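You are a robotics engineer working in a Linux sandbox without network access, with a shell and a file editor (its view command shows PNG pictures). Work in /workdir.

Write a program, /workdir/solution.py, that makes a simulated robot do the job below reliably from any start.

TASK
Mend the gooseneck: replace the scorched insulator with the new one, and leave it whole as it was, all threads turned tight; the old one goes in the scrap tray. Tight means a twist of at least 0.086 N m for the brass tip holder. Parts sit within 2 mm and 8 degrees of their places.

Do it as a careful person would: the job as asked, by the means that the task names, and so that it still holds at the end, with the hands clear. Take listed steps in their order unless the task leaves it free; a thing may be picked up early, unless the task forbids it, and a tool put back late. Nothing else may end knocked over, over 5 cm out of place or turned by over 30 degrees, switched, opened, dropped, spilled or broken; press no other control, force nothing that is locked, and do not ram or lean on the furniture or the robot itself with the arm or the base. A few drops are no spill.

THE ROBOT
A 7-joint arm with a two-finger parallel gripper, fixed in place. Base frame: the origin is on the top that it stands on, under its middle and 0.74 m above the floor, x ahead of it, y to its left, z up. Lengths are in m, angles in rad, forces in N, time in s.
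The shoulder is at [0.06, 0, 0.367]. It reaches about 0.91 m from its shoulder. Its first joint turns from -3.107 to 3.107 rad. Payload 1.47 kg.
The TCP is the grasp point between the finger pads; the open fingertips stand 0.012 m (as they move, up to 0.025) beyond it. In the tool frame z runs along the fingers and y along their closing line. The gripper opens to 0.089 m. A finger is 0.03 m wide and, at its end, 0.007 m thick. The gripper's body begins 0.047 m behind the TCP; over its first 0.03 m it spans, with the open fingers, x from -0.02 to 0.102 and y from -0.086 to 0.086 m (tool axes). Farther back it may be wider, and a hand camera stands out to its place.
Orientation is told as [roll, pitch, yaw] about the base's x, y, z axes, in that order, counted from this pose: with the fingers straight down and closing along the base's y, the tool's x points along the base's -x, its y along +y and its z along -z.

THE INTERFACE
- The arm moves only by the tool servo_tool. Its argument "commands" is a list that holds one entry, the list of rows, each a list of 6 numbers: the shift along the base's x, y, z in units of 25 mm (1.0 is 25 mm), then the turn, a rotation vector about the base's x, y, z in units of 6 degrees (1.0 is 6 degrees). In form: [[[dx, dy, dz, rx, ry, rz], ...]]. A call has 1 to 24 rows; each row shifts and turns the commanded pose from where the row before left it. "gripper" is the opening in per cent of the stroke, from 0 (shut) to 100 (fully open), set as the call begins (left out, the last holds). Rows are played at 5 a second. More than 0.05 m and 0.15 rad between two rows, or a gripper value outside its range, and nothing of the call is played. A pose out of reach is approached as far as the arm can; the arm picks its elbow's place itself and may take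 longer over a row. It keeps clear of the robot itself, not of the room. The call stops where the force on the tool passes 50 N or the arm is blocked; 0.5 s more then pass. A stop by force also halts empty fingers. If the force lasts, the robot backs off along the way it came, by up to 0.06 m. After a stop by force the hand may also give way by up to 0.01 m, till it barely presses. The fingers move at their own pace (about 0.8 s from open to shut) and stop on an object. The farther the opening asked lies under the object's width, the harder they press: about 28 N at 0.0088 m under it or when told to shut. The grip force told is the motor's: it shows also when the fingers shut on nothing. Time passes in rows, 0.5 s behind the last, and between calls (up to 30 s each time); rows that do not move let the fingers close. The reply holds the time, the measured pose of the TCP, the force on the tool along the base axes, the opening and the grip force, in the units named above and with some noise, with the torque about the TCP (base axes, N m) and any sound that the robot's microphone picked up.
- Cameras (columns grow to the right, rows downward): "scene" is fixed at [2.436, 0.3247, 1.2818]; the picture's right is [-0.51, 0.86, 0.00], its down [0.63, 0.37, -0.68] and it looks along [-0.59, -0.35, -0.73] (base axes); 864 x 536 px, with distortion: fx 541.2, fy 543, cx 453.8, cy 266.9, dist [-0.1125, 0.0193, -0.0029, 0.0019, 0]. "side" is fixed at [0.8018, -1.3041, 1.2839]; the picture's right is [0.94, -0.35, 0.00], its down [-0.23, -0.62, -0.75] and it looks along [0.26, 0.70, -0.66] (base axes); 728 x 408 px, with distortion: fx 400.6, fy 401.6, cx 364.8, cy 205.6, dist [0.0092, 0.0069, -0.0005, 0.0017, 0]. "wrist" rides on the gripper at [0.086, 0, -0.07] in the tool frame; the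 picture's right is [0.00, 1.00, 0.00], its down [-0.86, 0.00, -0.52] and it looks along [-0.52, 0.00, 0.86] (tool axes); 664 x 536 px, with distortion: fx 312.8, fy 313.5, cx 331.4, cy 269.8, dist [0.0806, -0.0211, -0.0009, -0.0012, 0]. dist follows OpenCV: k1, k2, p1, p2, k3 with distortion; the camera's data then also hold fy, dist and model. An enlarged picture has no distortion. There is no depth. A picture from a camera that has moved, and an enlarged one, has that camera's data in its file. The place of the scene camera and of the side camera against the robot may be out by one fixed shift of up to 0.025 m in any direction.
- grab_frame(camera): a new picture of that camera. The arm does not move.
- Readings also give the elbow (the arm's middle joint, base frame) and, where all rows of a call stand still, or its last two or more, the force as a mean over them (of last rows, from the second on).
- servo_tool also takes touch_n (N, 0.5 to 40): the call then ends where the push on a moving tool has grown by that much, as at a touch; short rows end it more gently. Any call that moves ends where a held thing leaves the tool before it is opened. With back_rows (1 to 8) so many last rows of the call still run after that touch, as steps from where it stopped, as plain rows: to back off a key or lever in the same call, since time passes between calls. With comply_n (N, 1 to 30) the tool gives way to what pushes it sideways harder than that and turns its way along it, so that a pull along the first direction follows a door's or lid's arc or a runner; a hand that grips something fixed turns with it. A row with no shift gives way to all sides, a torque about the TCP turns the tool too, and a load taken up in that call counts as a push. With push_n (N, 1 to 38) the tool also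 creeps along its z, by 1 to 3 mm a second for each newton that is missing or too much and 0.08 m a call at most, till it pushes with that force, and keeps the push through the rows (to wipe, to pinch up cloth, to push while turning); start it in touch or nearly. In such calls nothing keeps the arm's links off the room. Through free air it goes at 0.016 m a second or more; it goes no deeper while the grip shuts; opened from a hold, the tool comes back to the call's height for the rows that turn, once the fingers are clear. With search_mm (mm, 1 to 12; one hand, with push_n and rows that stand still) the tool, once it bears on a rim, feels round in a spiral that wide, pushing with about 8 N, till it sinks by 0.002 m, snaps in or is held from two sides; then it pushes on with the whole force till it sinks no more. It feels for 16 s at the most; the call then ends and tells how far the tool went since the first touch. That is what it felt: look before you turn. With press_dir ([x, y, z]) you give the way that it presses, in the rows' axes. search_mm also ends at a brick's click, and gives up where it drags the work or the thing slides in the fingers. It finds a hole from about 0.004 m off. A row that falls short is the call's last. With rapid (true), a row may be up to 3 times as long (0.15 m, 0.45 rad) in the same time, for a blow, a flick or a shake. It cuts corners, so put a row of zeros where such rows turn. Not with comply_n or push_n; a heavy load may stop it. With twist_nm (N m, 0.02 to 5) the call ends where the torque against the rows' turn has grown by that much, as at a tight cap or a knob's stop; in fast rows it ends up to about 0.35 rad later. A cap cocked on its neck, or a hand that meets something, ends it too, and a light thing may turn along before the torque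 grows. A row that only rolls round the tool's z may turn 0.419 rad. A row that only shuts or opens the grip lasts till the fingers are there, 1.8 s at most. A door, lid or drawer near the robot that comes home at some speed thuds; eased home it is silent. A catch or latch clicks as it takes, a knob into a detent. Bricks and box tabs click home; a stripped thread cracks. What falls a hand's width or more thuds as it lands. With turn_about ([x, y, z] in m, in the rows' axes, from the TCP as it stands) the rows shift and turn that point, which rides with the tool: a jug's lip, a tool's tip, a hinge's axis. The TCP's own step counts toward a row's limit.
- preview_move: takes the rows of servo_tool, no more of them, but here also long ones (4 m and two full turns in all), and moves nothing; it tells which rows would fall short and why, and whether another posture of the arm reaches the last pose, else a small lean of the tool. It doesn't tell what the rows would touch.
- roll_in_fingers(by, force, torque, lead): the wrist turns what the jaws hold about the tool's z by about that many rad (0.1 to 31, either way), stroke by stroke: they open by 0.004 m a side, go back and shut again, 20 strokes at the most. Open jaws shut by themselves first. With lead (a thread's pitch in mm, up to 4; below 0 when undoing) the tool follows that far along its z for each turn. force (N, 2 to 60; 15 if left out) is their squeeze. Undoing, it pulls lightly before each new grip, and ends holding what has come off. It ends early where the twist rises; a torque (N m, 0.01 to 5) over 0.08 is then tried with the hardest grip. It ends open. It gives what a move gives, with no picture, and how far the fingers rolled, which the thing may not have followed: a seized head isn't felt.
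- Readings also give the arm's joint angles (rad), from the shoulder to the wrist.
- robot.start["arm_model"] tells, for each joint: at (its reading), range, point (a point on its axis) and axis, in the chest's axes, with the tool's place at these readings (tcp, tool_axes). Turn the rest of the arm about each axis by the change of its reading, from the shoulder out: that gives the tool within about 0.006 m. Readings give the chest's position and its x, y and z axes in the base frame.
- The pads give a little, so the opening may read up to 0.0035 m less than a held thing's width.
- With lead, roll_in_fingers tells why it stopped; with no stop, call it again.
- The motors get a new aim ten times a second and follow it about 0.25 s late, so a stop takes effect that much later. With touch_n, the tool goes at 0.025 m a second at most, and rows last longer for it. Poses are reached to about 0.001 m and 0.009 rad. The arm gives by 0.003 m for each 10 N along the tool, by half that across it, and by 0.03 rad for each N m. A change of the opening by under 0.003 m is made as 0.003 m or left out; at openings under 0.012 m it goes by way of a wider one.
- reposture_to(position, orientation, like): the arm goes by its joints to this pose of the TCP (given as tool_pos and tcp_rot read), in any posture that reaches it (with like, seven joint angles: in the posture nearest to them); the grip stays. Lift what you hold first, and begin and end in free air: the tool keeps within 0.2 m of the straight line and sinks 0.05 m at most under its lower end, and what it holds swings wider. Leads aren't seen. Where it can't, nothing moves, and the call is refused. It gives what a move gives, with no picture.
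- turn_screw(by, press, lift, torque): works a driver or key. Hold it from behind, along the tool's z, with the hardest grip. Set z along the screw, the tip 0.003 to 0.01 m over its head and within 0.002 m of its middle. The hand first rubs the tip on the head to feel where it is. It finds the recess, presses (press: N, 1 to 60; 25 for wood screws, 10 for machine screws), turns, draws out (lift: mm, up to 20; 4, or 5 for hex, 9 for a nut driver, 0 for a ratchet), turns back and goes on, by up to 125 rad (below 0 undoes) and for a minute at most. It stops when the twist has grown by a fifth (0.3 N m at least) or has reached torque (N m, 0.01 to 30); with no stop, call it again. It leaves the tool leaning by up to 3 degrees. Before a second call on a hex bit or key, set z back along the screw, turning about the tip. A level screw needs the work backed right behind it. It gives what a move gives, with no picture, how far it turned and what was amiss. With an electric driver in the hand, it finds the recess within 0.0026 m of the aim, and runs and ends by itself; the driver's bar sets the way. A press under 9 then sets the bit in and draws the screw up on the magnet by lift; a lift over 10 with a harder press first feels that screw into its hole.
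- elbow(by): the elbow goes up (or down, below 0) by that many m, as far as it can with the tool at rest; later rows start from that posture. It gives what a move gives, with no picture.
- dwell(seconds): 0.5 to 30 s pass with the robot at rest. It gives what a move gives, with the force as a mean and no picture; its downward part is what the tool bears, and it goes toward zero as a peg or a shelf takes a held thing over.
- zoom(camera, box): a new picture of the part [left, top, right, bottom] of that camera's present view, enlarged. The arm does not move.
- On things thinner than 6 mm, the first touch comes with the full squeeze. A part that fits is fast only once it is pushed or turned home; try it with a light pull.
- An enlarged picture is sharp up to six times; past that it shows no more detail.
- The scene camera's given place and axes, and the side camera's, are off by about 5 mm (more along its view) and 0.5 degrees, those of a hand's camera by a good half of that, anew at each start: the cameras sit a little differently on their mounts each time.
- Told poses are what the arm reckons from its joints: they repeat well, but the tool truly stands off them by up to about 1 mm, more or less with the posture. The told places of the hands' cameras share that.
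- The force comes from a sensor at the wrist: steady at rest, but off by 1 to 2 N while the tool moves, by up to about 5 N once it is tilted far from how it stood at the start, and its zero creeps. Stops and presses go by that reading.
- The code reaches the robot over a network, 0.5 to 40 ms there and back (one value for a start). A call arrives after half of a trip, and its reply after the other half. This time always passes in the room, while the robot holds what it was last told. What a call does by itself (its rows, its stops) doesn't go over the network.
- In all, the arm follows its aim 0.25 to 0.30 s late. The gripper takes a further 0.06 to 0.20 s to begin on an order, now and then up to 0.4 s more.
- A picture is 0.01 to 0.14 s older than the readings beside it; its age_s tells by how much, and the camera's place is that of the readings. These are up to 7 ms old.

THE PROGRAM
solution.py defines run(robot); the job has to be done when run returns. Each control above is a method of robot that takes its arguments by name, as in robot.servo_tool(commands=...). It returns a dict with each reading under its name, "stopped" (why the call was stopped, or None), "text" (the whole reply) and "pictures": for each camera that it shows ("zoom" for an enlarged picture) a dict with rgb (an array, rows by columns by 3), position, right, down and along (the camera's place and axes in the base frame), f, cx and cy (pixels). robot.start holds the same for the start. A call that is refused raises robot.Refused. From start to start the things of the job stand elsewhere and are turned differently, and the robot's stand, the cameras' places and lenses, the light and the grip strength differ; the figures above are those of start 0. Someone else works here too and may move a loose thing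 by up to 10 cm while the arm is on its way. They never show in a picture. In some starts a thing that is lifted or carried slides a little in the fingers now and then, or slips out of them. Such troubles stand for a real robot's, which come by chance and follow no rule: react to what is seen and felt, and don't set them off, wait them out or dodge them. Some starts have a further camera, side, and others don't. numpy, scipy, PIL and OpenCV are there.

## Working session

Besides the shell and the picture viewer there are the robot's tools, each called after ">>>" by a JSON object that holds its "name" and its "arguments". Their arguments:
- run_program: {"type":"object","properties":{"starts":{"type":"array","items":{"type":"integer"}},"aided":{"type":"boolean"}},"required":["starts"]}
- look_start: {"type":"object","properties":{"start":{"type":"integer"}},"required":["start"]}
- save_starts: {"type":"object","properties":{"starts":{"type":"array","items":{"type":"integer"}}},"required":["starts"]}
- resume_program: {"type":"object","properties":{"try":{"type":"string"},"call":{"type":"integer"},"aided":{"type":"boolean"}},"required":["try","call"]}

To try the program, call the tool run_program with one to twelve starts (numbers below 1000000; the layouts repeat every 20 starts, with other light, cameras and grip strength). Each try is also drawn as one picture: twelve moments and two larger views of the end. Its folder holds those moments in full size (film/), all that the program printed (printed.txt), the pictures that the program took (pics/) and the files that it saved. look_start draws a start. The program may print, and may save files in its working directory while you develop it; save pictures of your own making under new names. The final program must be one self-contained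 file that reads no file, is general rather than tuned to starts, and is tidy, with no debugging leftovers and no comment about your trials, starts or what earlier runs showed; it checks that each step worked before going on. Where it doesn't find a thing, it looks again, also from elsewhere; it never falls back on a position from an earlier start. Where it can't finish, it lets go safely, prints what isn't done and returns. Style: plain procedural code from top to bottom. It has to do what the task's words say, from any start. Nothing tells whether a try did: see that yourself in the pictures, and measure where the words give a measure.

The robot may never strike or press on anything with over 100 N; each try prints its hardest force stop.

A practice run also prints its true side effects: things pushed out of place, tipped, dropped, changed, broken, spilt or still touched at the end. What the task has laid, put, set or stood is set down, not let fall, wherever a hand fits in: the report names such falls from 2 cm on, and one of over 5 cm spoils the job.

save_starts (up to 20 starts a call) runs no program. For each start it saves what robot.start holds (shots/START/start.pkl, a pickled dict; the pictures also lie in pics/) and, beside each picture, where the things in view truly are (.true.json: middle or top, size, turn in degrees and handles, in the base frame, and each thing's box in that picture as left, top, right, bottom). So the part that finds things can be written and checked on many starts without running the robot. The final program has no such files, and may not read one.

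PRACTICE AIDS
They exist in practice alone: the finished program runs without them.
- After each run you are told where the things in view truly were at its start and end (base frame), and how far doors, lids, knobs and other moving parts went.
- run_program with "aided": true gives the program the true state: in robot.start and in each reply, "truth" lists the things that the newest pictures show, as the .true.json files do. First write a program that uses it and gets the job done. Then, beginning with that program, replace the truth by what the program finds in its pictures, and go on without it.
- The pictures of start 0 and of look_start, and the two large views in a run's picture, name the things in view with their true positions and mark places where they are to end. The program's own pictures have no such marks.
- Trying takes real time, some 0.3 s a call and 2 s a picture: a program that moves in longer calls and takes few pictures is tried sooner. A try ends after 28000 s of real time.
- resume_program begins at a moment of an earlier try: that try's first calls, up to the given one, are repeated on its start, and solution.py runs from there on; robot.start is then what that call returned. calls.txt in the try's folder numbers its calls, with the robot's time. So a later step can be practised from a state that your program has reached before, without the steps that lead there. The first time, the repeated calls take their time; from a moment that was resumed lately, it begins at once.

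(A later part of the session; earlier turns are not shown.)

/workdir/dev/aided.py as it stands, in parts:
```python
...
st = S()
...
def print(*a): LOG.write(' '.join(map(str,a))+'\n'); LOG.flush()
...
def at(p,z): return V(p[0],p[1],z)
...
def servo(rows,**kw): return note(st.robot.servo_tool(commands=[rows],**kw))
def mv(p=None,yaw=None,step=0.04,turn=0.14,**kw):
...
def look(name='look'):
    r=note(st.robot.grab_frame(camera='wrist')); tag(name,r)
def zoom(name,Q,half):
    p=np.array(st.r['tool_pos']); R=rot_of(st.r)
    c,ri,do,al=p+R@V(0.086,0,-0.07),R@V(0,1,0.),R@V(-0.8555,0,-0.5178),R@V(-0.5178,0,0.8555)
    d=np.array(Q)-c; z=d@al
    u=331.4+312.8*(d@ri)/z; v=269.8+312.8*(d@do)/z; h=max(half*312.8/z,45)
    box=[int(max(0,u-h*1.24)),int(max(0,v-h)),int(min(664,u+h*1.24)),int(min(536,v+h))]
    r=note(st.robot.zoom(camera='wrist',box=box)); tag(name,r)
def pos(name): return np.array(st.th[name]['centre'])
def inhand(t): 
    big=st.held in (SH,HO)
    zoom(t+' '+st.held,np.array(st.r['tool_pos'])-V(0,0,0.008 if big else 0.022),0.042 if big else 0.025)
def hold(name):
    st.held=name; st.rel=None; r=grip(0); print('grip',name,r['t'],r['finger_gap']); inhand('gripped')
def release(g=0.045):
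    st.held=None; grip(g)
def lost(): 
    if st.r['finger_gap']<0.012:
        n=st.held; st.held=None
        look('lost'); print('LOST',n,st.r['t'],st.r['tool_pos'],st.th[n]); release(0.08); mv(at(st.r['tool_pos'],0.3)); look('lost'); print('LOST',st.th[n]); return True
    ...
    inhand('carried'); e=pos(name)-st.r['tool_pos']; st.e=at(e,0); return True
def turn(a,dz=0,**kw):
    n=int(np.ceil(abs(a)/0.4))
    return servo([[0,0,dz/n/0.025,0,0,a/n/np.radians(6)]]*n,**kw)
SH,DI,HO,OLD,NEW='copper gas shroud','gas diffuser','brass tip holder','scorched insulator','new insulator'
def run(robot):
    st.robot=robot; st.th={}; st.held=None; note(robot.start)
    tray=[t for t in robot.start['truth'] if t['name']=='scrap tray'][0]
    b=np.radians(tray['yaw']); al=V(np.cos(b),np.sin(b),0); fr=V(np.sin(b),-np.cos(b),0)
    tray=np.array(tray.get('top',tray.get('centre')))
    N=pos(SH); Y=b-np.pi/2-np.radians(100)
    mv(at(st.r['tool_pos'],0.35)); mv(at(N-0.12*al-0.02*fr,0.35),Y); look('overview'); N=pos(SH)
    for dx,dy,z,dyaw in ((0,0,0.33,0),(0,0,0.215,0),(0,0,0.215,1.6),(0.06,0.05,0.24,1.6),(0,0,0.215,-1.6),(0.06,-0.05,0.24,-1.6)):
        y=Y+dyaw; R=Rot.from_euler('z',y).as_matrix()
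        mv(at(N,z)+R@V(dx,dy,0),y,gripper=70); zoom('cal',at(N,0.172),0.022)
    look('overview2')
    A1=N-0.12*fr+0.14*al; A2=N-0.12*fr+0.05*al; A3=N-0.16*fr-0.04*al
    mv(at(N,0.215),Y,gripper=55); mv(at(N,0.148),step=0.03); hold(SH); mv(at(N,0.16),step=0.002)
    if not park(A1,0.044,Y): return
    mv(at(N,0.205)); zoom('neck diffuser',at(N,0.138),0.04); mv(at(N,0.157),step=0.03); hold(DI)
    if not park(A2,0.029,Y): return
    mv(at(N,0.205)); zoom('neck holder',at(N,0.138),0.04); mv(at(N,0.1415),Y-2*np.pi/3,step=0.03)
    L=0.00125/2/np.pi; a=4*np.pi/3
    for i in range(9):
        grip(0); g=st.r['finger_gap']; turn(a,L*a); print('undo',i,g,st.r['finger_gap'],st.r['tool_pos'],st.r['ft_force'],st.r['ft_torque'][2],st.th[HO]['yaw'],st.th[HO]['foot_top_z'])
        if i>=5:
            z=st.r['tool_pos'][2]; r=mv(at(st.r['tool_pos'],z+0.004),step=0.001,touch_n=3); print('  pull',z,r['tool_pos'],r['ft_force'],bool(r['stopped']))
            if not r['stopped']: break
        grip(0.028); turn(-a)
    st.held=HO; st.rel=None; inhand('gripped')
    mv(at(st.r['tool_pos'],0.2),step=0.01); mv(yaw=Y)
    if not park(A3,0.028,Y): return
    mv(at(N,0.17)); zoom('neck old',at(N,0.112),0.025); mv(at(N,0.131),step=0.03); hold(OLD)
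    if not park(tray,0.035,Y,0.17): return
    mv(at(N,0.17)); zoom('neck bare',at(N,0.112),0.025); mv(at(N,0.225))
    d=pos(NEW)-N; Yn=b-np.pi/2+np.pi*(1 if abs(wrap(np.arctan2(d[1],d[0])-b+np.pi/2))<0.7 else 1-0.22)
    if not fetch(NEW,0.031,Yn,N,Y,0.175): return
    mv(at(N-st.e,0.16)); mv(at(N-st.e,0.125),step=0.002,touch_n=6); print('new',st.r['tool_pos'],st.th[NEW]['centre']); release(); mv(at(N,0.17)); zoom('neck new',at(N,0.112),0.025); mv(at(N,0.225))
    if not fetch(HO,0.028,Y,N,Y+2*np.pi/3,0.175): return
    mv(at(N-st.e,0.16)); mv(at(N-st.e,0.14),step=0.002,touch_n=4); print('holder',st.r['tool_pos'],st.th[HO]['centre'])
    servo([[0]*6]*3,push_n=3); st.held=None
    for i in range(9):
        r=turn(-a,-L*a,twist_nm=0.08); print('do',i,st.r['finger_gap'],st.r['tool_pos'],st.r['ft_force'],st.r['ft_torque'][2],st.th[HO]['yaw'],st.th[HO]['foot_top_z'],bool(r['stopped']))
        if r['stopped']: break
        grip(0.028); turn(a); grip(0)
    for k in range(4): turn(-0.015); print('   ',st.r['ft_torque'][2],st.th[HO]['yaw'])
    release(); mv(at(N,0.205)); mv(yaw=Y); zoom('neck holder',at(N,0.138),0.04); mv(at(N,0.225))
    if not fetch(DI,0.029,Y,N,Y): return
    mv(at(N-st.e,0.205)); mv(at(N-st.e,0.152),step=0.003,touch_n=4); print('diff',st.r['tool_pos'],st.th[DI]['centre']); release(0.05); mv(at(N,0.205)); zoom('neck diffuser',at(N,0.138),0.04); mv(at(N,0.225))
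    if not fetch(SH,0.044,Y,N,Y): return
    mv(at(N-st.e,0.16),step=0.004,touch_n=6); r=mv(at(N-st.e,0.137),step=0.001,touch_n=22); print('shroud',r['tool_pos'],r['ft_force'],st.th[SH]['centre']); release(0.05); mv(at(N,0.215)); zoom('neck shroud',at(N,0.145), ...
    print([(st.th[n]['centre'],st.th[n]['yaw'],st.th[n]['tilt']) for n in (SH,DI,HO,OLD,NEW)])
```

```bash
cd /workdir; for d in runs/019_* runs/020_*; do echo $d; cut -c1-170 $d/log.txt ; done
```

```text
runs/019_start4
   heard pop 24.4
   MOVED 25.2 copper gas shroud [0.23, 0.47, 0.15] -> [0.23, 0.47, 0.155] 0 tool [0.2303 0.4696 0.1652]
25.2 [0.2303 0.4696 0.1652] [ 0. -0. 10.] 0 0.0267 28.0 [0.5, 0.0, -1.0] None
   MOVED 25.9 copper gas shroud [0.23, 0.47, 0.155] -> [0.23, 0.47, 0.161] 0 tool [0.2301 0.4698 0.1702]
25.9 [0.2301 0.4698 0.1702] [ 0. -0.  9.] 0 0.0267 27.6 [0.1, 0.1, -1.1] None
   MOVED 26.7 copper gas shroud [0.23, 0.47, 0.161] -> [0.23, 0.47, 0.165] 0 tool [0.2303 0.4695 0.1749]
26.7 [0.2303 0.4695 0.1749] [ 0. -0. 10.] 0 0.0267 27.5 [0.2, -0.1, -1.2] None
   MOVED 27.4 copper gas shroud [0.23, 0.47, 0.165] -> [0.23, 0.47, 0.17] 0 tool [0.23   0.4693 0.1802]
27.4 [0.23   0.4693 0.1802] [ 1. -0. 10.] 0 0.0267 27.4 [0.2, -0.1, -1.2] None
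   MOVED 28.2 copper gas shroud [0.23, 0.47, 0.17] -> [0.23, 0.47, 0.175] 0 tool [0.2302 0.4693 0.185 ]
28.2 [0.2302 0.4693 0.185 ] [ 1. -0. 10.] 0 0.0267 27.7 [0.0, 0.3, -1.3] None
   MOVED 28.9 copper gas shroud [0.23, 0.47, 0.175] -> [0.23, 0.47, 0.18] 0 tool [0.2301 0.4698 0.1896]
28.9 [0.2301 0.4698 0.1896] [ 0. -0. 10.] 0 0.0267 27.1 [0.2, 0.0, -1.6] None
   MOVED 29.7 copper gas shroud [0.23, 0.47, 0.18] -> [0.23, 0.47, 0.185] 0 tool [0.23   0.4694 0.1947]
29.7 [0.23   0.4694 0.1947] [ 1. -0. 10.] 0 0.0267 27.8 [0.2, 0.2, -1.2] None
   MOVED 30.4 copper gas shroud [0.23, 0.47, 0.185] -> [0.23, 0.47, 0.19] 0 tool [0.23   0.4697 0.2004]
30.4 [0.23   0.4697 0.2004] [ 0. -0. 10.] 0 0.0267 27.8 [0.5, 0.5, -1.1] None
   MOVED 31.2 copper gas shroud [0.23, 0.47, 0.19] -> [0.23, 0.47, 0.195] 0 tool [0.23   0.4693 0.2048]
31.2 [0.23   0.4693 0.2048] [ 1. -0. 10.] 0 0.0267 27.5 [0.3, 0.0, -1.4] None
   MOVED 31.9 copper gas shroud [0.23, 0.47, 0.195] -> [0.23, 0.47, 0.2] 0 tool [0.2301 0.4695 0.2096]
31.9 [0.2301 0.4695 0.2096] [ 0. -0. 10.] 0 0.0267 28.5 [0.3, 0.1, -1.2] None
   MOVED 32.6 copper gas shroud [0.23, 0.47, 0.2] -> [0.23, 0.469, 0.169] 2 tool [0.2303 0.4698 0.2157]
32.6 [0.2303 0.4698 0.2157] [-1. -0. 47.] 2 0.0275 0.2 [0.6, 0.4, -0.1] None
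   MOVED 33.2 copper gas shroud [0.23, 0.469, 0.169] -> [0.23, 0.47, 0.14] 0 tool [0.2303 0.4703 0.2188]
   stopped 33.2 stopped in row 1: the held thing left the tool; the commanded pose is now the measured one
33.2 [0.2303 0.4703 0.2188] [-0. -0. 79.] 0 0.0 22.5 [0.3, 0.0, 0.0] stopped in row 1: the held thing left the tool; the commanded pose is now the measured one
33.9 [0.2303 0.4701 0.2235] [-0. -0. 83.] 0 0.0 22.5 [0.1, 0.2, -0.3] None
34.6 [0.2304 0.4697 0.2338] [ 0. -1. 94.] 0 0.0 22.8 [0.4, -0.1, 0.0] None
35.4 [0.2303 0.4703 0.244 ] [ -0.  -0. 104.] 0 0.0 23.1 [0.3, 0.0, -0.1] None
36.1 [0.2305 0.4695 0.2535] [  0.  -1. 113.] 0 0.0 22.7 [0.1, 0.1, -0.2] None
36.9 [0.23   0.4699 0.2639] [  0.  -0. 124.] 0 0.0 22.4 [0.2, 0.4, -0.4] None
37.6 [0.2179 0.4828 0.2639] [-10.  14. 124.] 0 0.0 22.7 [0.1, 0.1, -0.1] None
38.4 [0.2056 0.4954 0.2636] [-21.  28. 124.] 0 0.0 23.0 [0.1, 0.0, -0.1] None
39.1 [0.1934 0.5078 0.2633] [-31.  42. 123.] 0 0.0 22.4 [0.2, -0.1, 0.0] None
39.9 [0.1809 0.5201 0.2632] [-40.  57. 123.] 0 0.0 22.9 [0.2, 0.2, 0.1] None
40.6 [0.1678 0.5325 0.2635] [-50.  72. 124.] 0 0.0 22.6 [0.1, -0.2, -0.3] None
41.4 [0.1558 0.5453 0.2636] [-61.  86. 124.] 0 0.0 22.8 [0.0, 0.3, -0.3] None
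42.2 [0.1428 0.558  0.2634] [-71. 101. 124.] 0 0.0 22.2 [0.2, -0.4, 0.1] None
43.0 [0.1304 0.5702 0.2639] [-81. 116. 124.] 0 0.0 22.6 [0.1, 0.4, 0.0] None
runs/020_start3
   heard pop 26.4
   MOVED 27.2 copper gas shroud [0.229, 0.52, 0.148] -> [0.229, 0.52, 0.153] 0 tool [0.2302 0.5192 0.1631]
27.2 [0.2302 0.5192 0.1631] [ 1. -1. 10.] 0 0.0269 28.3 [3.3, 0.7, -2.8] None
   MOVED 28.0 copper gas shroud [0.229, 0.52, 0.153] -> [0.229, 0.52, 0.158] 0 tool [0.2298 0.5192 0.1681]
28.0 [0.2298 0.5192 0.1681] [ 1. -1. 10.] 0 0.0269 28.2 [4.0, 0.8, -2.9] None
   MOVED 28.7 copper gas shroud [0.229, 0.52, 0.158] -> [0.228, 0.52, 0.164] 0 tool [0.2293 0.5195 0.1739]
28.7 [0.2293 0.5195 0.1739] [ 0. -1. 10.] 0 0.0269 27.9 [2.3, 0.0, -1.5] None
   MOVED 29.5 copper gas shroud [0.228, 0.52, 0.164] -> [0.228, 0.52, 0.169] 0 tool [0.2289 0.5191 0.1791]
29.5 [0.2289 0.5191 0.1791] [ 1. -1. 10.] 0 0.0269 28.2 [2.7, 0.5, -2.0] None
   MOVED 30.3 copper gas shroud [0.228, 0.52, 0.169] -> [0.228, 0.52, 0.174] 0 tool [0.2291 0.5195 0.1847]
30.3 [0.2291 0.5195 0.1847] [ 0. -1. 11.] 0 0.0269 28.7 [2.5, -0.9, -1.1] None
   MOVED 31.1 copper gas shroud [0.228, 0.52, 0.174] -> [0.228, 0.52, 0.178] 0 tool [0.2289 0.5196 0.1886]
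31.1 [0.2289 0.5196 0.1886] [ 0. -1. 11.] 0 0.0269 27.9 [2.3, -0.1, -1.9] None
   MOVED 31.8 copper gas shroud [0.228, 0.52, 0.178] -> [0.226, 0.52, 0.184] 0 tool [0.2272 0.5196 0.1949]
31.8 [0.2272 0.5196 0.1949] [ 0. -1. 11.] 0 0.0269 28.1 [0.5, -0.2, -1.1] None
   MOVED 32.6 copper gas shroud [0.226, 0.52, 0.184] -> [0.227, 0.521, 0.19] 0 tool [0.2281 0.521  0.2004]
32.6 [0.2281 0.521  0.2004] [-0. -1. 10.] 0 0.0269 27.8 [-0.1, 0.1, -1.2] None
   MOVED 33.4 copper gas shroud [0.227, 0.521, 0.19] -> [0.227, 0.521, 0.195] 0 tool [0.2276 0.5204 0.2052]
33.4 [0.2276 0.5204 0.2052] [ 0. -1. 10.] 0 0.0269 28.1 [0.2, -0.2, -1.2] None
   MOVED 34.1 copper gas shroud [0.227, 0.521, 0.195] -> [0.227, 0.521, 0.199] 0 tool [0.2278 0.5203 0.2098]
34.1 [0.2278 0.5203 0.2098] [ 1. -1. 11.] 0 0.0269 27.6 [-0.2, -0.2, -1.1] None
   MOVED 34.9 copper gas shroud [0.227, 0.521, 0.199] -> [0.226, 0.52, 0.204] 0 tool [0.2276 0.5201 0.2144]
34.9 [0.2276 0.5201 0.2144] [-0. -2. 10.] 0 0.0269 27.7 [0.0, 0.0, -1.1] None
   MOVED 35.7 copper gas shroud [0.226, 0.52, 0.204] -> [0.226, 0.52, 0.21] 0 tool [0.2277 0.5201 0.2203]
35.7 [0.2277 0.5201 0.2203] [-0. -2. 10.] 0 0.0269 28.0 [-0.1, 0.1, -1.3] None
   MOVED 36.4 copper gas shroud [0.226, 0.52, 0.21] -> [0.226, 0.52, 0.215] 0 tool [0.2275 0.5203 0.2251]
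36.4 [0.2275 0.5203 0.2251] [-1. -1. 10.] 0 0.0269 27.6 [-0.5, -0.2, -0.9] None
   MOVED 37.2 copper gas shroud [0.226, 0.52, 0.215] -> [0.227, 0.52, 0.225] 0 tool [0.2285 0.52   0.2348]
37.2 [0.2285 0.52   0.2348] [-0. -1. 10.] 0 0.0269 28.4 [0.1, -0.1, -1.0] None
   MOVED 38.0 copper gas shroud [0.227, 0.52, 0.225] -> [0.227, 0.52, 0.235] 0 tool [0.2284 0.5194 0.2449]
38.0 [0.2284 0.5194 0.2449] [ 0. -1. 10.] 0 0.0269 28.2 [0.0, 0.3, -1.2] None
   MOVED 38.8 copper gas shroud [0.227, 0.52, 0.235] -> [0.227, 0.52, 0.245] 0 tool [0.2284 0.5199 0.2556]
38.8 [0.2284 0.5199 0.2556] [-0. -1. 11.] 0 0.0269 28.5 [-0.2, 0.1, -1.3] None
   MOVED 39.5 copper gas shroud [0.227, 0.52, 0.245] -> [0.227, 0.52, 0.254] 0 tool [0.2285 0.5201 0.2649]
39.5 [0.2285 0.5201 0.2649] [-0. -1. 11.] 0 0.0269 27.7 [-0.3, 0.1, -1.1] None
   MOVED 40.3 copper gas shroud [0.227, 0.52, 0.254] -> [0.215, 0.533, 0.255] 0 tool [0.2158 0.5323 0.2654]
40.3 [0.2158 0.5323 0.2654] [ 1. -1. 10.] 0 0.0269 28.0 [-0.2, -0.1, -1.4] None
   MOVED 41.1 copper gas shroud [0.215, 0.533, 0.255] -> [0.202, 0.545, 0.255] 0 tool [0.2036 0.5449 0.2649]
41.1 [0.2036 0.5449 0.2649] [-0. -2. 10.] 0 0.0269 27.6 [-0.1, -0.2, -0.7] None
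   MOVED 41.8 copper gas shroud [0.202, 0.545, 0.255] -> [0.189, 0.558, 0.255] 0 tool [0.1905 0.5577 0.2655]
41.8 [0.1905 0.5577 0.2655] [ 0. -2. 10.] 0 0.0269 27.7 [0.2, 0.2, -1.1] None
   MOVED 42.6 copper gas shroud [0.189, 0.558, 0.255] -> [0.177, 0.57, 0.255] 0 tool [0.1787 0.5702 0.2654]
42.6 [0.1787 0.5702 0.2654] [-0. -2. 10.] 0 0.0269 27.8 [-0.2, -0.1, -0.9] None
   MOVED 43.4 copper gas shroud [0.177, 0.57, 0.255] -> [0.164, 0.583, 0.254] 0 tool [0.1653 0.5825 0.2647]
43.4 [0.1653 0.5825 0.2647] [ 0. -1. 11.] 0 0.0269 27.8 [0.0, -0.2, -1.2] None
   MOVED 44.1 copper gas shroud [0.164, 0.583, 0.254] -> [0.152, 0.595, 0.254] 0 tool [0.1535 0.5949 0.2648]
44.1 [0.1535 0.5949 0.2648] [-0. -2. 11.] 0 0.0269 28.0 [-0.1, -0.2, -1.1] None
   MOVED 45.1 copper gas shroud [0.152, 0.595, 0.254] -> [0.139, 0.608, 0.253] 0 tool [0.1405 0.6075 0.2646]
45.1 [0.1405 0.6075 0.2646] [ 0. -2. 12.] 0 0.0269 28.1 [0.0, 0.3, -1.3] None
   MOVED 45.8 copper gas shroud [0.139, 0.608, 0.253] -> [0.127, 0.621, 0.254] 0 tool [0.1287 0.6206 0.2655]
45.8 [0.1287 0.6206 0.2655] [ 0. -2. 11.] 0 0.0269 27.9 [0.1, 0.4, -1.0] None
```

```bash
cd /workdir; python3 - <<'EOF'
s=open('dev/aided.py').read()
a=s.index("def lost():"); b=s.index("def turn(a")
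s=s[:a]+'''class Lost(Exception): pass
def check():
    if st.r['finger_gap']<0.012 or st.r['gripper_force']<5:
        servo([[0]*6]*4)
    if st.r['finger_gap']<0.012:
        n=st.held; st.held=None
        st.robot.dwell(seconds=2); look('lost'); print('LOST',n,st.r['t'],st.r['tool_pos']); release(0.06); mv(at(st.r['tool_pos'],0.25)); look('lost'); print('LOST',st.th[n]); raise Lost()
def foot(): return st.r['tool_pos'][2]-st.th[st.held]['foot_top_z'][0]
def cmv(*a,**k):
    r=mv(*a,**k); check(); return r
def park(A,Y,top,z0=0):
    n=st.held
    while st.th[n]['foot_top_z'][0]<top+0.004: cmv(at(st.r['tool_pos'],top+0.008+foot()),step=0.012)
    cmv(at(A,st.r['tool_pos'][2]),Y,step=0.03)
    cmv(at(A,foot()+z0+0.015),step=0.03)
    inhand('carried')
    cmv(at(A,foot()+z0-0.006),step=0.002,touch_n=2)
    release(); mv(at(A,0.12)); zoom('parked '+n,pos(n),0.05); mv(at(A,0.225))
def pick(name,z,Y):
    for k in range(3):
        A=pos(name)
        if st.th[name]['tilt']>5: print('NOT UPRIGHT'); raise SystemExit
        mv(at(A,0.225),Y); look('far '+name); z+=st.th[name]['foot_top_z'][0]; mv(at(A,z+0.03),step=0.03); mv(at(A,z),step=0.005,touch_n=5); zoom('near '+name,at(A,0.012 if name in (DI,NEW) else 0.03),0.04)
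        if np.linalg.norm((pos(name)-A)[:2])<0.003: break
        mv(at(A,0.225))
    hold(name); check()
def fetch(name,z,Y,N,YN,top):
    for k in range(3):
        try:
            pick(name,z,Y)
            cmv(at(st.r['tool_pos'],top+0.012+foot()),step=0.03)
            cmv(at(N,top+0.012+foot()),YN,step=0.03)
            inhand('carried'); e=pos(name)-st.r['tool_pos']; st.e=at(e,0); return
        except Lost: pass
def strip(name,z,N,A,Y,top,z0=0):
    for k in range(3):
        try:
            if np.linalg.norm((pos(name)-N)[:2])<0.004:
                if st.held is None: mv(at(N,0.215),Y,gripper=55); mv(at(N,z),step=0.03); hold(name); cmv(at(N,z+0.012),step=0.002)
            else: pick(name,{SH:0.044,DI:0.029,HO:0.028,OLD:0.031}[name],Y)
            park(A,Y,top,z0); return
        except Lost: pass
'''+s[b:]
s=s.replace("mv(at(N,0.215),Y,gripper=55); mv(at(N,0.148),step=0.03); hold(SH); mv(at(N,0.16),step=0.002)\n    if not park(A1,0.044,Y): return","strip(SH,0.148,N,A1,Y,0.17)")
s=s.replace("; mv(at(N,0.157),step=0.03); hold(DI)\n    if not park(A2,0.029,Y): return","; strip(DI,0.157,N,A2,Y,0.17)")
s=s.replace("    mv(at(st.r['tool_pos'],0.2),step=0.01); mv(yaw=Y)\n    if not park(A3,0.028,Y): return","    strip(HO,0.146,N,A3,Y,0.123)")
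s=s.replace("; mv(at(N,0.131),step=0.03); hold(OLD)\n    if not park(tray,0.035,Y,0.17): return","; strip(OLD,0.131,N,tray,Y,0.123,0.004)")
s=s.replace("if not fetch(NEW,0.031,Yn,N,Y,0.175): return","fetch(NEW,0.031,Yn,N,Y,0.123)").replace("if not fetch(HO,0.028,Y,N,Y+2*np.pi/3,0.175): return","fetch(HO,0.028,Y,N,Y+2*np.pi/3,0.123)")
s=s.replace("if not fetch(DI,0.029,Y,N,Y): return","fetch(DI,0.029,Y,N,Y,0.17)").replace("if not fetch(SH,0.044,Y,N,Y): return","fetch(SH,0.044,Y,N,Y,0.17)")
s=s.replace("A1=N-0.12*fr+0.14*al; A2=N-0.12*fr+0.05*al; A3=N-0.16*fr-0.04*al","A1=N-0.08*fr+0.11*al; A2=N-0.105*fr+0.025*al; A3=N-0.17*fr-0.03*al")
s=s.replace("raise SystemExit","raise KeyError").replace("def run(robot):","def run(robot):\n    try: job(robot)\n    except KeyError as e: print('gave up',e)\ndef job(robot):")
open('dev/aided.py','w').write(s)
EOF
cp dev/aided.py solution.py
```

```text
(no output)
```

>>> {"name": "run_program", "arguments": {"starts": [3,4,5,6,7,8], "aided": true}}

```text
start 3: the program ran to its end; ended at 298 s after 214 calls; force stops 0; side effects: none; picture: runs/021_start3/film.png
truly, at the start (base frame, m): new insulator middle [0.37, 0.434, 0.007], turned -58.0 degrees; copper gas shroud middle [0.23, 0.52, 0.138], turned -130.0 degrees; scorched insulator middle [0.23, 0.52, 0.107], turned -130.0 degrees; scrap tray top [0.27, 0.68, 0.004], turned 90.0 degrees; leaflet middle [-0.105, 0.444, 0.133], turned 95.0 degrees; torch gooseneck middle [0.166, 0.443, 0.061], turned -130.0 degrees
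truly, at the end (base frame, m): new insulator middle [0.23, 0.52, 0.107], turned 22.0 degrees; brass tip holder middle [0.23, 0.52, 0.142], turned 105.0 degrees; copper gas shroud middle [0.23, 0.52, 0.138], turned -124.0 degrees; scorched insulator middle [0.27, 0.679, 0.011], turned -130.0 degrees; scrap tray top [0.27, 0.68, 0.004], turned 90.0 degrees; torch gooseneck middle [0.166, 0.443, 0.061], turned -130.0 degrees; scrap tray middle [0.27, 0.68, 0.015], turned 90.0 degrees; leaflet middle [-0.105, 0.444, 0.133], turned 95.0 degrees

start 4: the program ran to its end; ended at 269 s after 197 calls; force stops 0; side effects: none; picture: runs/021_start4/film.png
truly, at the start (base frame, m): new insulator middle [0.201, 0.302, 0.007], turned -99.0 degrees; copper gas shroud middle [0.23, 0.47, 0.138], turned -130.0 degrees; scorched insulator middle [0.23, 0.47, 0.107], turned -130.0 degrees; scrap tray top [0.27, 0.63, 0.004], turned 90.0 degrees; leaflet middle [-0.14, 0.441, 0.133], turned 95.0 degrees; torch gooseneck middle [0.166, 0.393, 0.061], turned -130.0 degrees
truly, at the end (base frame, m): new insulator middle [0.23, 0.469, 0.107], turned 16.0 degrees; brass tip holder middle [0.23, 0.47, 0.142], turned -109.0 degrees; copper gas shroud middle [0.23, 0.47, 0.138], turned -130.0 degrees; scorched insulator middle [0.271, 0.63, 0.011], turned -130.0 degrees; scrap tray top [0.27, 0.63, 0.004], turned 90.0 degrees; torch gooseneck middle [0.166, 0.393, 0.061], turned -130.0 degrees; scrap tray middle [0.27, 0.63, 0.015], turned 90.0 degrees; leaflet middle [-0.14, 0.441, 0.133], turned 95.0 degrees
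truly, parts that move: brown mailer right inner wall turns from 90 (shut) to 0 (open) degrees: 0 at the start, 0 to 0 on the way, 0 at the end; brown mailer right wall top turns from 90 (shut) to 0 (open) degrees: 0 at the start, 0 to 0 on the way, 0 at the end; brown mailer right outer wall turns from 90 (shut) to 0 (open) degrees: 0 at the start, 0 to 0 on the way, 0 at the end; brown mailer right back ear turns from 90 (shut) to 0 (open) degrees: 0 at the start, 0 to 0 on the way, 0 at the end

start 5: the program ran to its end; ended at 271 s after 194 calls; force stops 0; side effects: none; picture: runs/021_start5/film.png
truly, at the start (base frame, m): new insulator middle [0.287, 0.509, 0.007], turned -73.0 degrees; brass tip holder middle [0.18, 0.52, 0.142], turned -130.0 degrees; copper gas shroud middle [0.18, 0.52, 0.138], turned -130.0 degrees; scorched insulator middle [0.18, 0.52, 0.107], turned -130.0 degrees; scrap tray top [0.22, 0.68, 0.004], turned 90.0 degrees; torch gooseneck middle [0.116, 0.443, 0.061], turned -130.0 degrees; leaflet middle [-0.191, 0.522, 0.133], turned 90.0 degrees
truly, at the end (base frame, m): new insulator middle [0.18, 0.52, 0.107], turned -3.0 degrees; brass tip holder middle [0.18, 0.52, 0.143], turned 91.0 degrees; copper gas shroud middle [0.18, 0.52, 0.138], turned -131.0 degrees; scorched insulator middle [0.22, 0.68, 0.011], turned -131.0 degrees; scrap tray top [0.22, 0.68, 0.004], turned 90.0 degrees; torch gooseneck middle [0.116, 0.443, 0.061], turned -130.0 degrees; scrap tray middle [0.22, 0.68, 0.015], turned 90.0 degrees; leaflet middle [-0.191, 0.522, 0.133], turned 90.0 degrees

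start 6: the program ran to its end; ended at 281 s after 198 calls; force stops 0; side effects: none; picture: runs/021_start6/film.png
truly, at the start (base frame, m): new insulator middle [0.352, 0.116, 0.007], turned -139.0 degrees; copper gas shroud middle [0.53, 0.205, 0.138], turned -175.0 degrees; scorched insulator middle [0.53, 0.205, 0.107], turned -175.0 degrees; scrap tray top [0.672, 0.29, 0.004], turned 45.0 degrees; leaflet middle [0.244, 0.462, 0.133], turned 46.0 degrees; torch gooseneck middle [0.431, 0.196, 0.061], turned -175.0 degrees
truly, at the end (base frame, m): new insulator middle [0.53, 0.205, 0.107], turned -34.0 degrees; brass tip holder middle [0.53, 0.204, 0.143], turned -67.0 degrees; copper gas shroud middle [0.53, 0.204, 0.14], turned -174.0 degrees; scorched insulator middle [0.673, 0.29, 0.011], turned -177.0 degrees; scrap tray top [0.672, 0.29, 0.004], turned 45.0 degrees; torch gooseneck middle [0.431, 0.196, 0.061], turned -175.0 degrees; scrap tray middle [0.672, 0.29, 0.015], turned 45.0 degrees; leaflet middle [0.244, 0.462, 0.133], turned 46.0 degrees
truly, parts that move: brown mailer right inner wall turns from 90 (shut) to 0 (open) degrees: 0 at the start, 0 to 0 on the way, 0 at the end; brown mailer right wall top turns from 90 (shut) to 0 (open) degrees: 0 at the start, 0 to 0 on the way, 0 at the end; brown mailer right back ear turns from 90 (shut) to 0 (open) degrees: 0 at the start, 0 to 0 on the way, 0 at the end; brown mailer right outer wall turns from 90 (shut) to 0 (open) degrees: 0 at the start, 0 to 0 on the way, 0 at the end; brown mailer right lid wing turns from 90 (shut) to 0 (open) degrees: 0 at the start, 0 to 0 on the way, 0 at the end

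start 7: the program ran to its end; ended at 275 s after 197 calls; force stops 0; side effects: none; picture: runs/021_start7/film.png
truly, at the start (base frame, m): new insulator middle [0.42, 0.052, 0.007], turned -160.0 degrees; copper gas shroud middle [0.53, 0.205, 0.138], turned -175.0 degrees; scorched insulator middle [0.53, 0.205, 0.107], turned -175.0 degrees; scrap tray top [0.672, 0.29, 0.004], turned 45.0 degrees; leaflet middle [0.27, 0.424, 0.133], turned 40.0 degrees; torch gooseneck middle [0.431, 0.196, 0.061], turned -175.0 degrees
truly, at the end (base frame, m): new insulator middle [0.53, 0.205, 0.107], turned -48.0 degrees; brass tip holder middle [0.53, 0.205, 0.142], turned -179.0 degrees; copper gas shroud middle [0.53, 0.205, 0.138], turned -161.0 degrees; scorched insulator middle [0.673, 0.29, 0.011], turned -173.0 degrees; scrap tray top [0.672, 0.29, 0.004], turned 45.0 degrees; torch gooseneck middle [0.43, 0.196, 0.061], turned -175.0 degrees; scrap tray middle [0.672, 0.29, 0.015], turned 45.0 degrees; leaflet middle [0.27, 0.424, 0.133], turned 40.0 degrees
truly, parts that move: brown mailer right inner wall turns from 90 (shut) to 0 (open) degrees: 0 at the start, 0 to 0 on the way, 0 at the end; brown mailer right wall top turns from 90 (shut) to 0 (open) degrees: 0 at the start, 0 to 0 on the way, 0 at the end; brown mailer right outer wall turns from 90 (shut) to 0 (open) degrees: 0 at the start, 0 to 0 on the way, 0 at the end; brown mailer right front ear turns from 90 (shut) to 0 (open) degrees: -0 at the start, -0 to -0 on the way, -0 at the end; brown mailer right back ear turns from 90 (shut) to 0 (open) degrees: 0 at the start, 0 to 0 on the way, 0 at the end

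start 8: the program crashed; ended at 140 s after 96 calls; force stops 0; side effects: ts old is still touched; picture: runs/021_start8/film.png
truly, at the start (base frame, m): new insulator middle [0.22, 0.494, 0.007], turned -65.0 degrees; copper gas shroud middle [0.18, 0.57, 0.138], turned -130.0 degrees; scorched insulator middle [0.18, 0.57, 0.107], turned -130.0 degrees; scrap tray top [0.22, 0.73, 0.004], turned 90.0 degrees; leaflet middle [-0.155, 0.528, 0.133], turned 84.0 degrees
truly, at the end (base frame, m): new insulator middle [0.22, 0.494, 0.007], turned -65.0 degrees; gas diffuser middle [0.075, 0.594, 0.008], turned -132.0 degrees; brass tip holder middle [0.011, 0.539, 0.028], turned -10.0 degrees; copper gas shroud middle [0.1, 0.68, 0.034], turned -130.0 degrees; scorched insulator middle [0.215, 0.707, 0.136], turned -130.0 degrees; scrap tray top [0.22, 0.73, 0.004], turned 90.0 degrees; scrap tray middle [0.22, 0.73, 0.015], turned 90.0 degrees; torch gooseneck middle [0.116, 0.493, 0.061], turned -130.0 degrees; leaflet middle [-0.155, 0.528, 0.133], turned 84.0 degrees
Traceback (most recent call last):
  File "solution.py", line 113, in run
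    try: job(robot)
         ~~~^^^^^^^
  File "solution.py", line 139, in job
    mv(at(N,0.17)); zoom('neck old',at(N,0.112),0.025); strip(OLD,0.131,N,tray,Y,0.123,0.004)
                                                        ~~~~~^^^^^^^^^^^^^^^^^^^^^^^^^^^^^^^^
  File "solution.py", line 106, in strip
    park(A,Y,top,z0); return
    ~~~~^^^^^^^^^^^^
  File "solution.py", line 79, in park
    cmv(at(A,st.r['tool_pos'][2]),Y,step=0.03)
    ~~~^^^^^^^^^^^^^^^^^^^^^^^^^^^^^^^^^^^^^^^
  File "solution.py", line 75, in cmv
    r=mv(*a,**k); check(); return r
  File "solution.py", line 40, in mv
    if 'out of reach' in r['text']: raise RuntimeError(r['text'])
                                    ^^^^^^^^^^^^^^^^^^^^^^^^^^^^^
RuntimeError: t: 140.2
tool_pos: [0.2148, 0.707, 0.1598]
tcp_rot: [-0.002, 0.0, -1.74]
ft_force: [0.0, -0.2, -0.4]
ft_torque: [0.03, 0.01, 0.01]
finger_gap: 0.0196
gripper_force: 28.0
joint angles: [1.36, 1.342, -0.026, 0.38, 0.028, 1.417, -0.051]
elbow: [0.1238, 0.2901, 0.3821]
out of reach, approached as far as the arm can: row 6 (row 6: the arm is stretched; short by 0.024 m and 0.0 rad)
joints allow a turn about the tool's z of: [3.142, -2.967]
chest position: [0.0002, 0.0001, 0.367]
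chest axes: [[1.0, 0.0, 0.0], [0.0, 1.0, 0.0], [0.0, 0.0, 1.0]]
```

```bash
cd /workdir; for d in runs/021_*; do echo $d; grep -E "SLID|LOST|MOVED|gave|NOT|stopped|^\[|thud" $d/log.txt | cut -c1-210 ; done
```

```text
runs/021_start3
   SLID 44.2  gas diffuser [-0.2  1.1 72.4] tilt 0 gap 0.0 tool [0.229  0.5201 0.2084]
   stopped 44.2 stopped in row 4: the held thing left the tool; the commanded pose is now the measured one
LOST gas diffuser 45.6 [0.2291, 0.52, 0.2084]
LOST {'name': 'gas diffuser', 'centre': [0.23, 0.52, 0.136], 'size': [0.019, 0.018, 0.016], 'yaw': -143.0, 'tilt': 0, 'foot_top_z': [0.128, 0.144]}
   MOVED 126.4 brass tip holder [0.229, 0.52, 0.148] -> [0.228, 0.52, 0.152] 0 tool [0.23   0.5197 0.152 ]
   SLID 130.7  brass tip holder [ 0.5 -0.9  0.1] tilt 0 gap 0.0166 tool [0.0608 0.4904 0.1591]
   SLID 174.9  new insulator [ 2.4 -1.1 24.5] tilt 0 gap 0.0198 tool [0.2307 0.5184 0.1315]
   SLID 190.1  brass tip holder [ 1.8  1.2 -0.5] tilt 0 gap 0.0173 tool [0.2301 0.5205 0.1625]
   stopped 243.3 stopped in row 2: the torque grew by the amount asked; the commanded pose is now the measured one
   SLID 285.3  copper gas shroud [-0.1 -1.1 10.9] tilt 2 gap 0.0269 tool [0.2321 0.5209 0.1719]
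   SLID 293.4  copper gas shroud [-1.4 -1.6  8.6] tilt 1 gap 0.0269 tool [0.2318 0.5221 0.1466]
[([0.23, 0.52, 0.138], -124.0, 0), ([0.23, 0.52, 0.136], -142.0, 0), ([0.23, 0.52, 0.142], 105.0, 0), ([0.27, 0.679, 0.011], -130.0, 0), ([0.23, 0.52, 0.107], 22.0, 0)]
runs/021_start4
   MOVED 110.8 brass tip holder [0.23, 0.47, 0.148] -> [0.23, 0.47, 0.152] 0 tool [0.2299 0.4695 0.1529]
   stopped 221.5 stopped in row 6: the torque grew by the amount asked; the commanded pose is now the measured one
   SLID 265.2  copper gas shroud [ 0.7 -0.6  7.4] tilt 0 gap 0.0267 tool [0.2304 0.4692 0.1454]
[([0.23, 0.47, 0.138], -130.0, 0), ([0.23, 0.47, 0.136], -131.0, 0), ([0.23, 0.47, 0.142], -109.0, 0), ([0.271, 0.63, 0.011], -130.0, 0), ([0.23, 0.469, 0.107], 16.0, 0)]
runs/021_start5
   MOVED 116.6 brass tip holder [0.181, 0.52, 0.147] -> [0.182, 0.52, 0.151] 0 tool [0.1815 0.5201 0.1532]
   MOVED 168.1 new insulator [0.18, 0.52, 0.12] -> [0.18, 0.52, 0.107] 0 tool [0.1797 0.5197 0.1434]
   stopped 220.9 stopped in row 8: the torque grew by the amount asked; the commanded pose is now the measured one
   SLID 267.4  copper gas shroud [-0.7 -0.6  8.3] tilt 1 gap 0.0268 tool [0.1807 0.5206 0.1463]
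[([0.18, 0.52, 0.138], -131.0, 0), ([0.18, 0.52, 0.137], -131.0, 0), ([0.18, 0.52, 0.143], 91.0, 0), ([0.22, 0.68, 0.011], -131.0, 0), ([0.18, 0.52, 0.107], -3.0, 0)]
runs/021_start6
   MOVED 113.1 brass tip holder [0.53, 0.205, 0.148] -> [0.53, 0.205, 0.151] 0 tool [0.529  0.2056 0.1534]
   SLID 161.1  new insulator [-1.9  0.7 25.2] tilt 0 gap 0.0199 tool [0.5311 0.2048 0.1662]
   stopped 226.0 stopped in row 3: the torque grew by the amount asked; the commanded pose is now the measured one
   MOVED 251.3 gas diffuser [0.531, 0.205, 0.149] -> [0.53, 0.204, 0.137] 0 tool [0.5306 0.2056 0.1703]
   SLID 268.4  copper gas shroud [0.6 0.  9.8] tilt 3 gap 0.0268 tool [0.5315 0.2047 0.1728]
   SLID 273.7  copper gas shroud [-0.4  1.1  8.9] tilt 3 gap 0.0268 tool [0.5317 0.2051 0.1569]
   SLID 276.7  copper gas shroud [-3.1  1.1 -0.2] tilt 2 gap 0.0268 tool [0.5339 0.2067 0.1478]
   MOVED 278.7 copper gas shroud [0.532, 0.204, 0.148] -> [0.53, 0.204, 0.14] 0 tool [0.5338 0.2065 0.1479]
[([0.53, 0.204, 0.14], -174.0, 0), ([0.53, 0.204, 0.137], -175.0, 0), ([0.53, 0.204, 0.143], -67.0, 0), ([0.673, 0.29, 0.011], -177.0, 0), ([0.53, 0.205, 0.107], -34.0, 0)]
runs/021_start7
   MOVED 115.1 brass tip holder [0.53, 0.205, 0.147] -> [0.53, 0.205, 0.151] 0 tool [0.5302 0.205  0.1526]
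   stopped 228.3 stopped in row 7: the torque grew by the amount asked; the commanded pose is now the measured one
   SLID 266.4  copper gas shroud [-0.4 -0.  10.9] tilt 0 gap 0.0267 tool [0.5304 0.2042 0.1599]
   SLID 271.6  copper gas shroud [-0.1 -0.2  9.1] tilt 0 gap 0.026 tool [0.5302 0.2049 0.1471]
[([0.53, 0.205, 0.138], -161.0, 0), ([0.53, 0.205, 0.136], -177.0, 0), ([0.53, 0.205, 0.142], -179.0, 0), ([0.673, 0.29, 0.011], -173.0, 0), ([0.53, 0.205, 0.107], -48.0, 0)]
runs/021_start8
   MOVED 118.7 brass tip holder [0.18, 0.569, 0.147] -> [0.18, 0.569, 0.152] 0 tool [0.1799 0.5695 0.1535]
```

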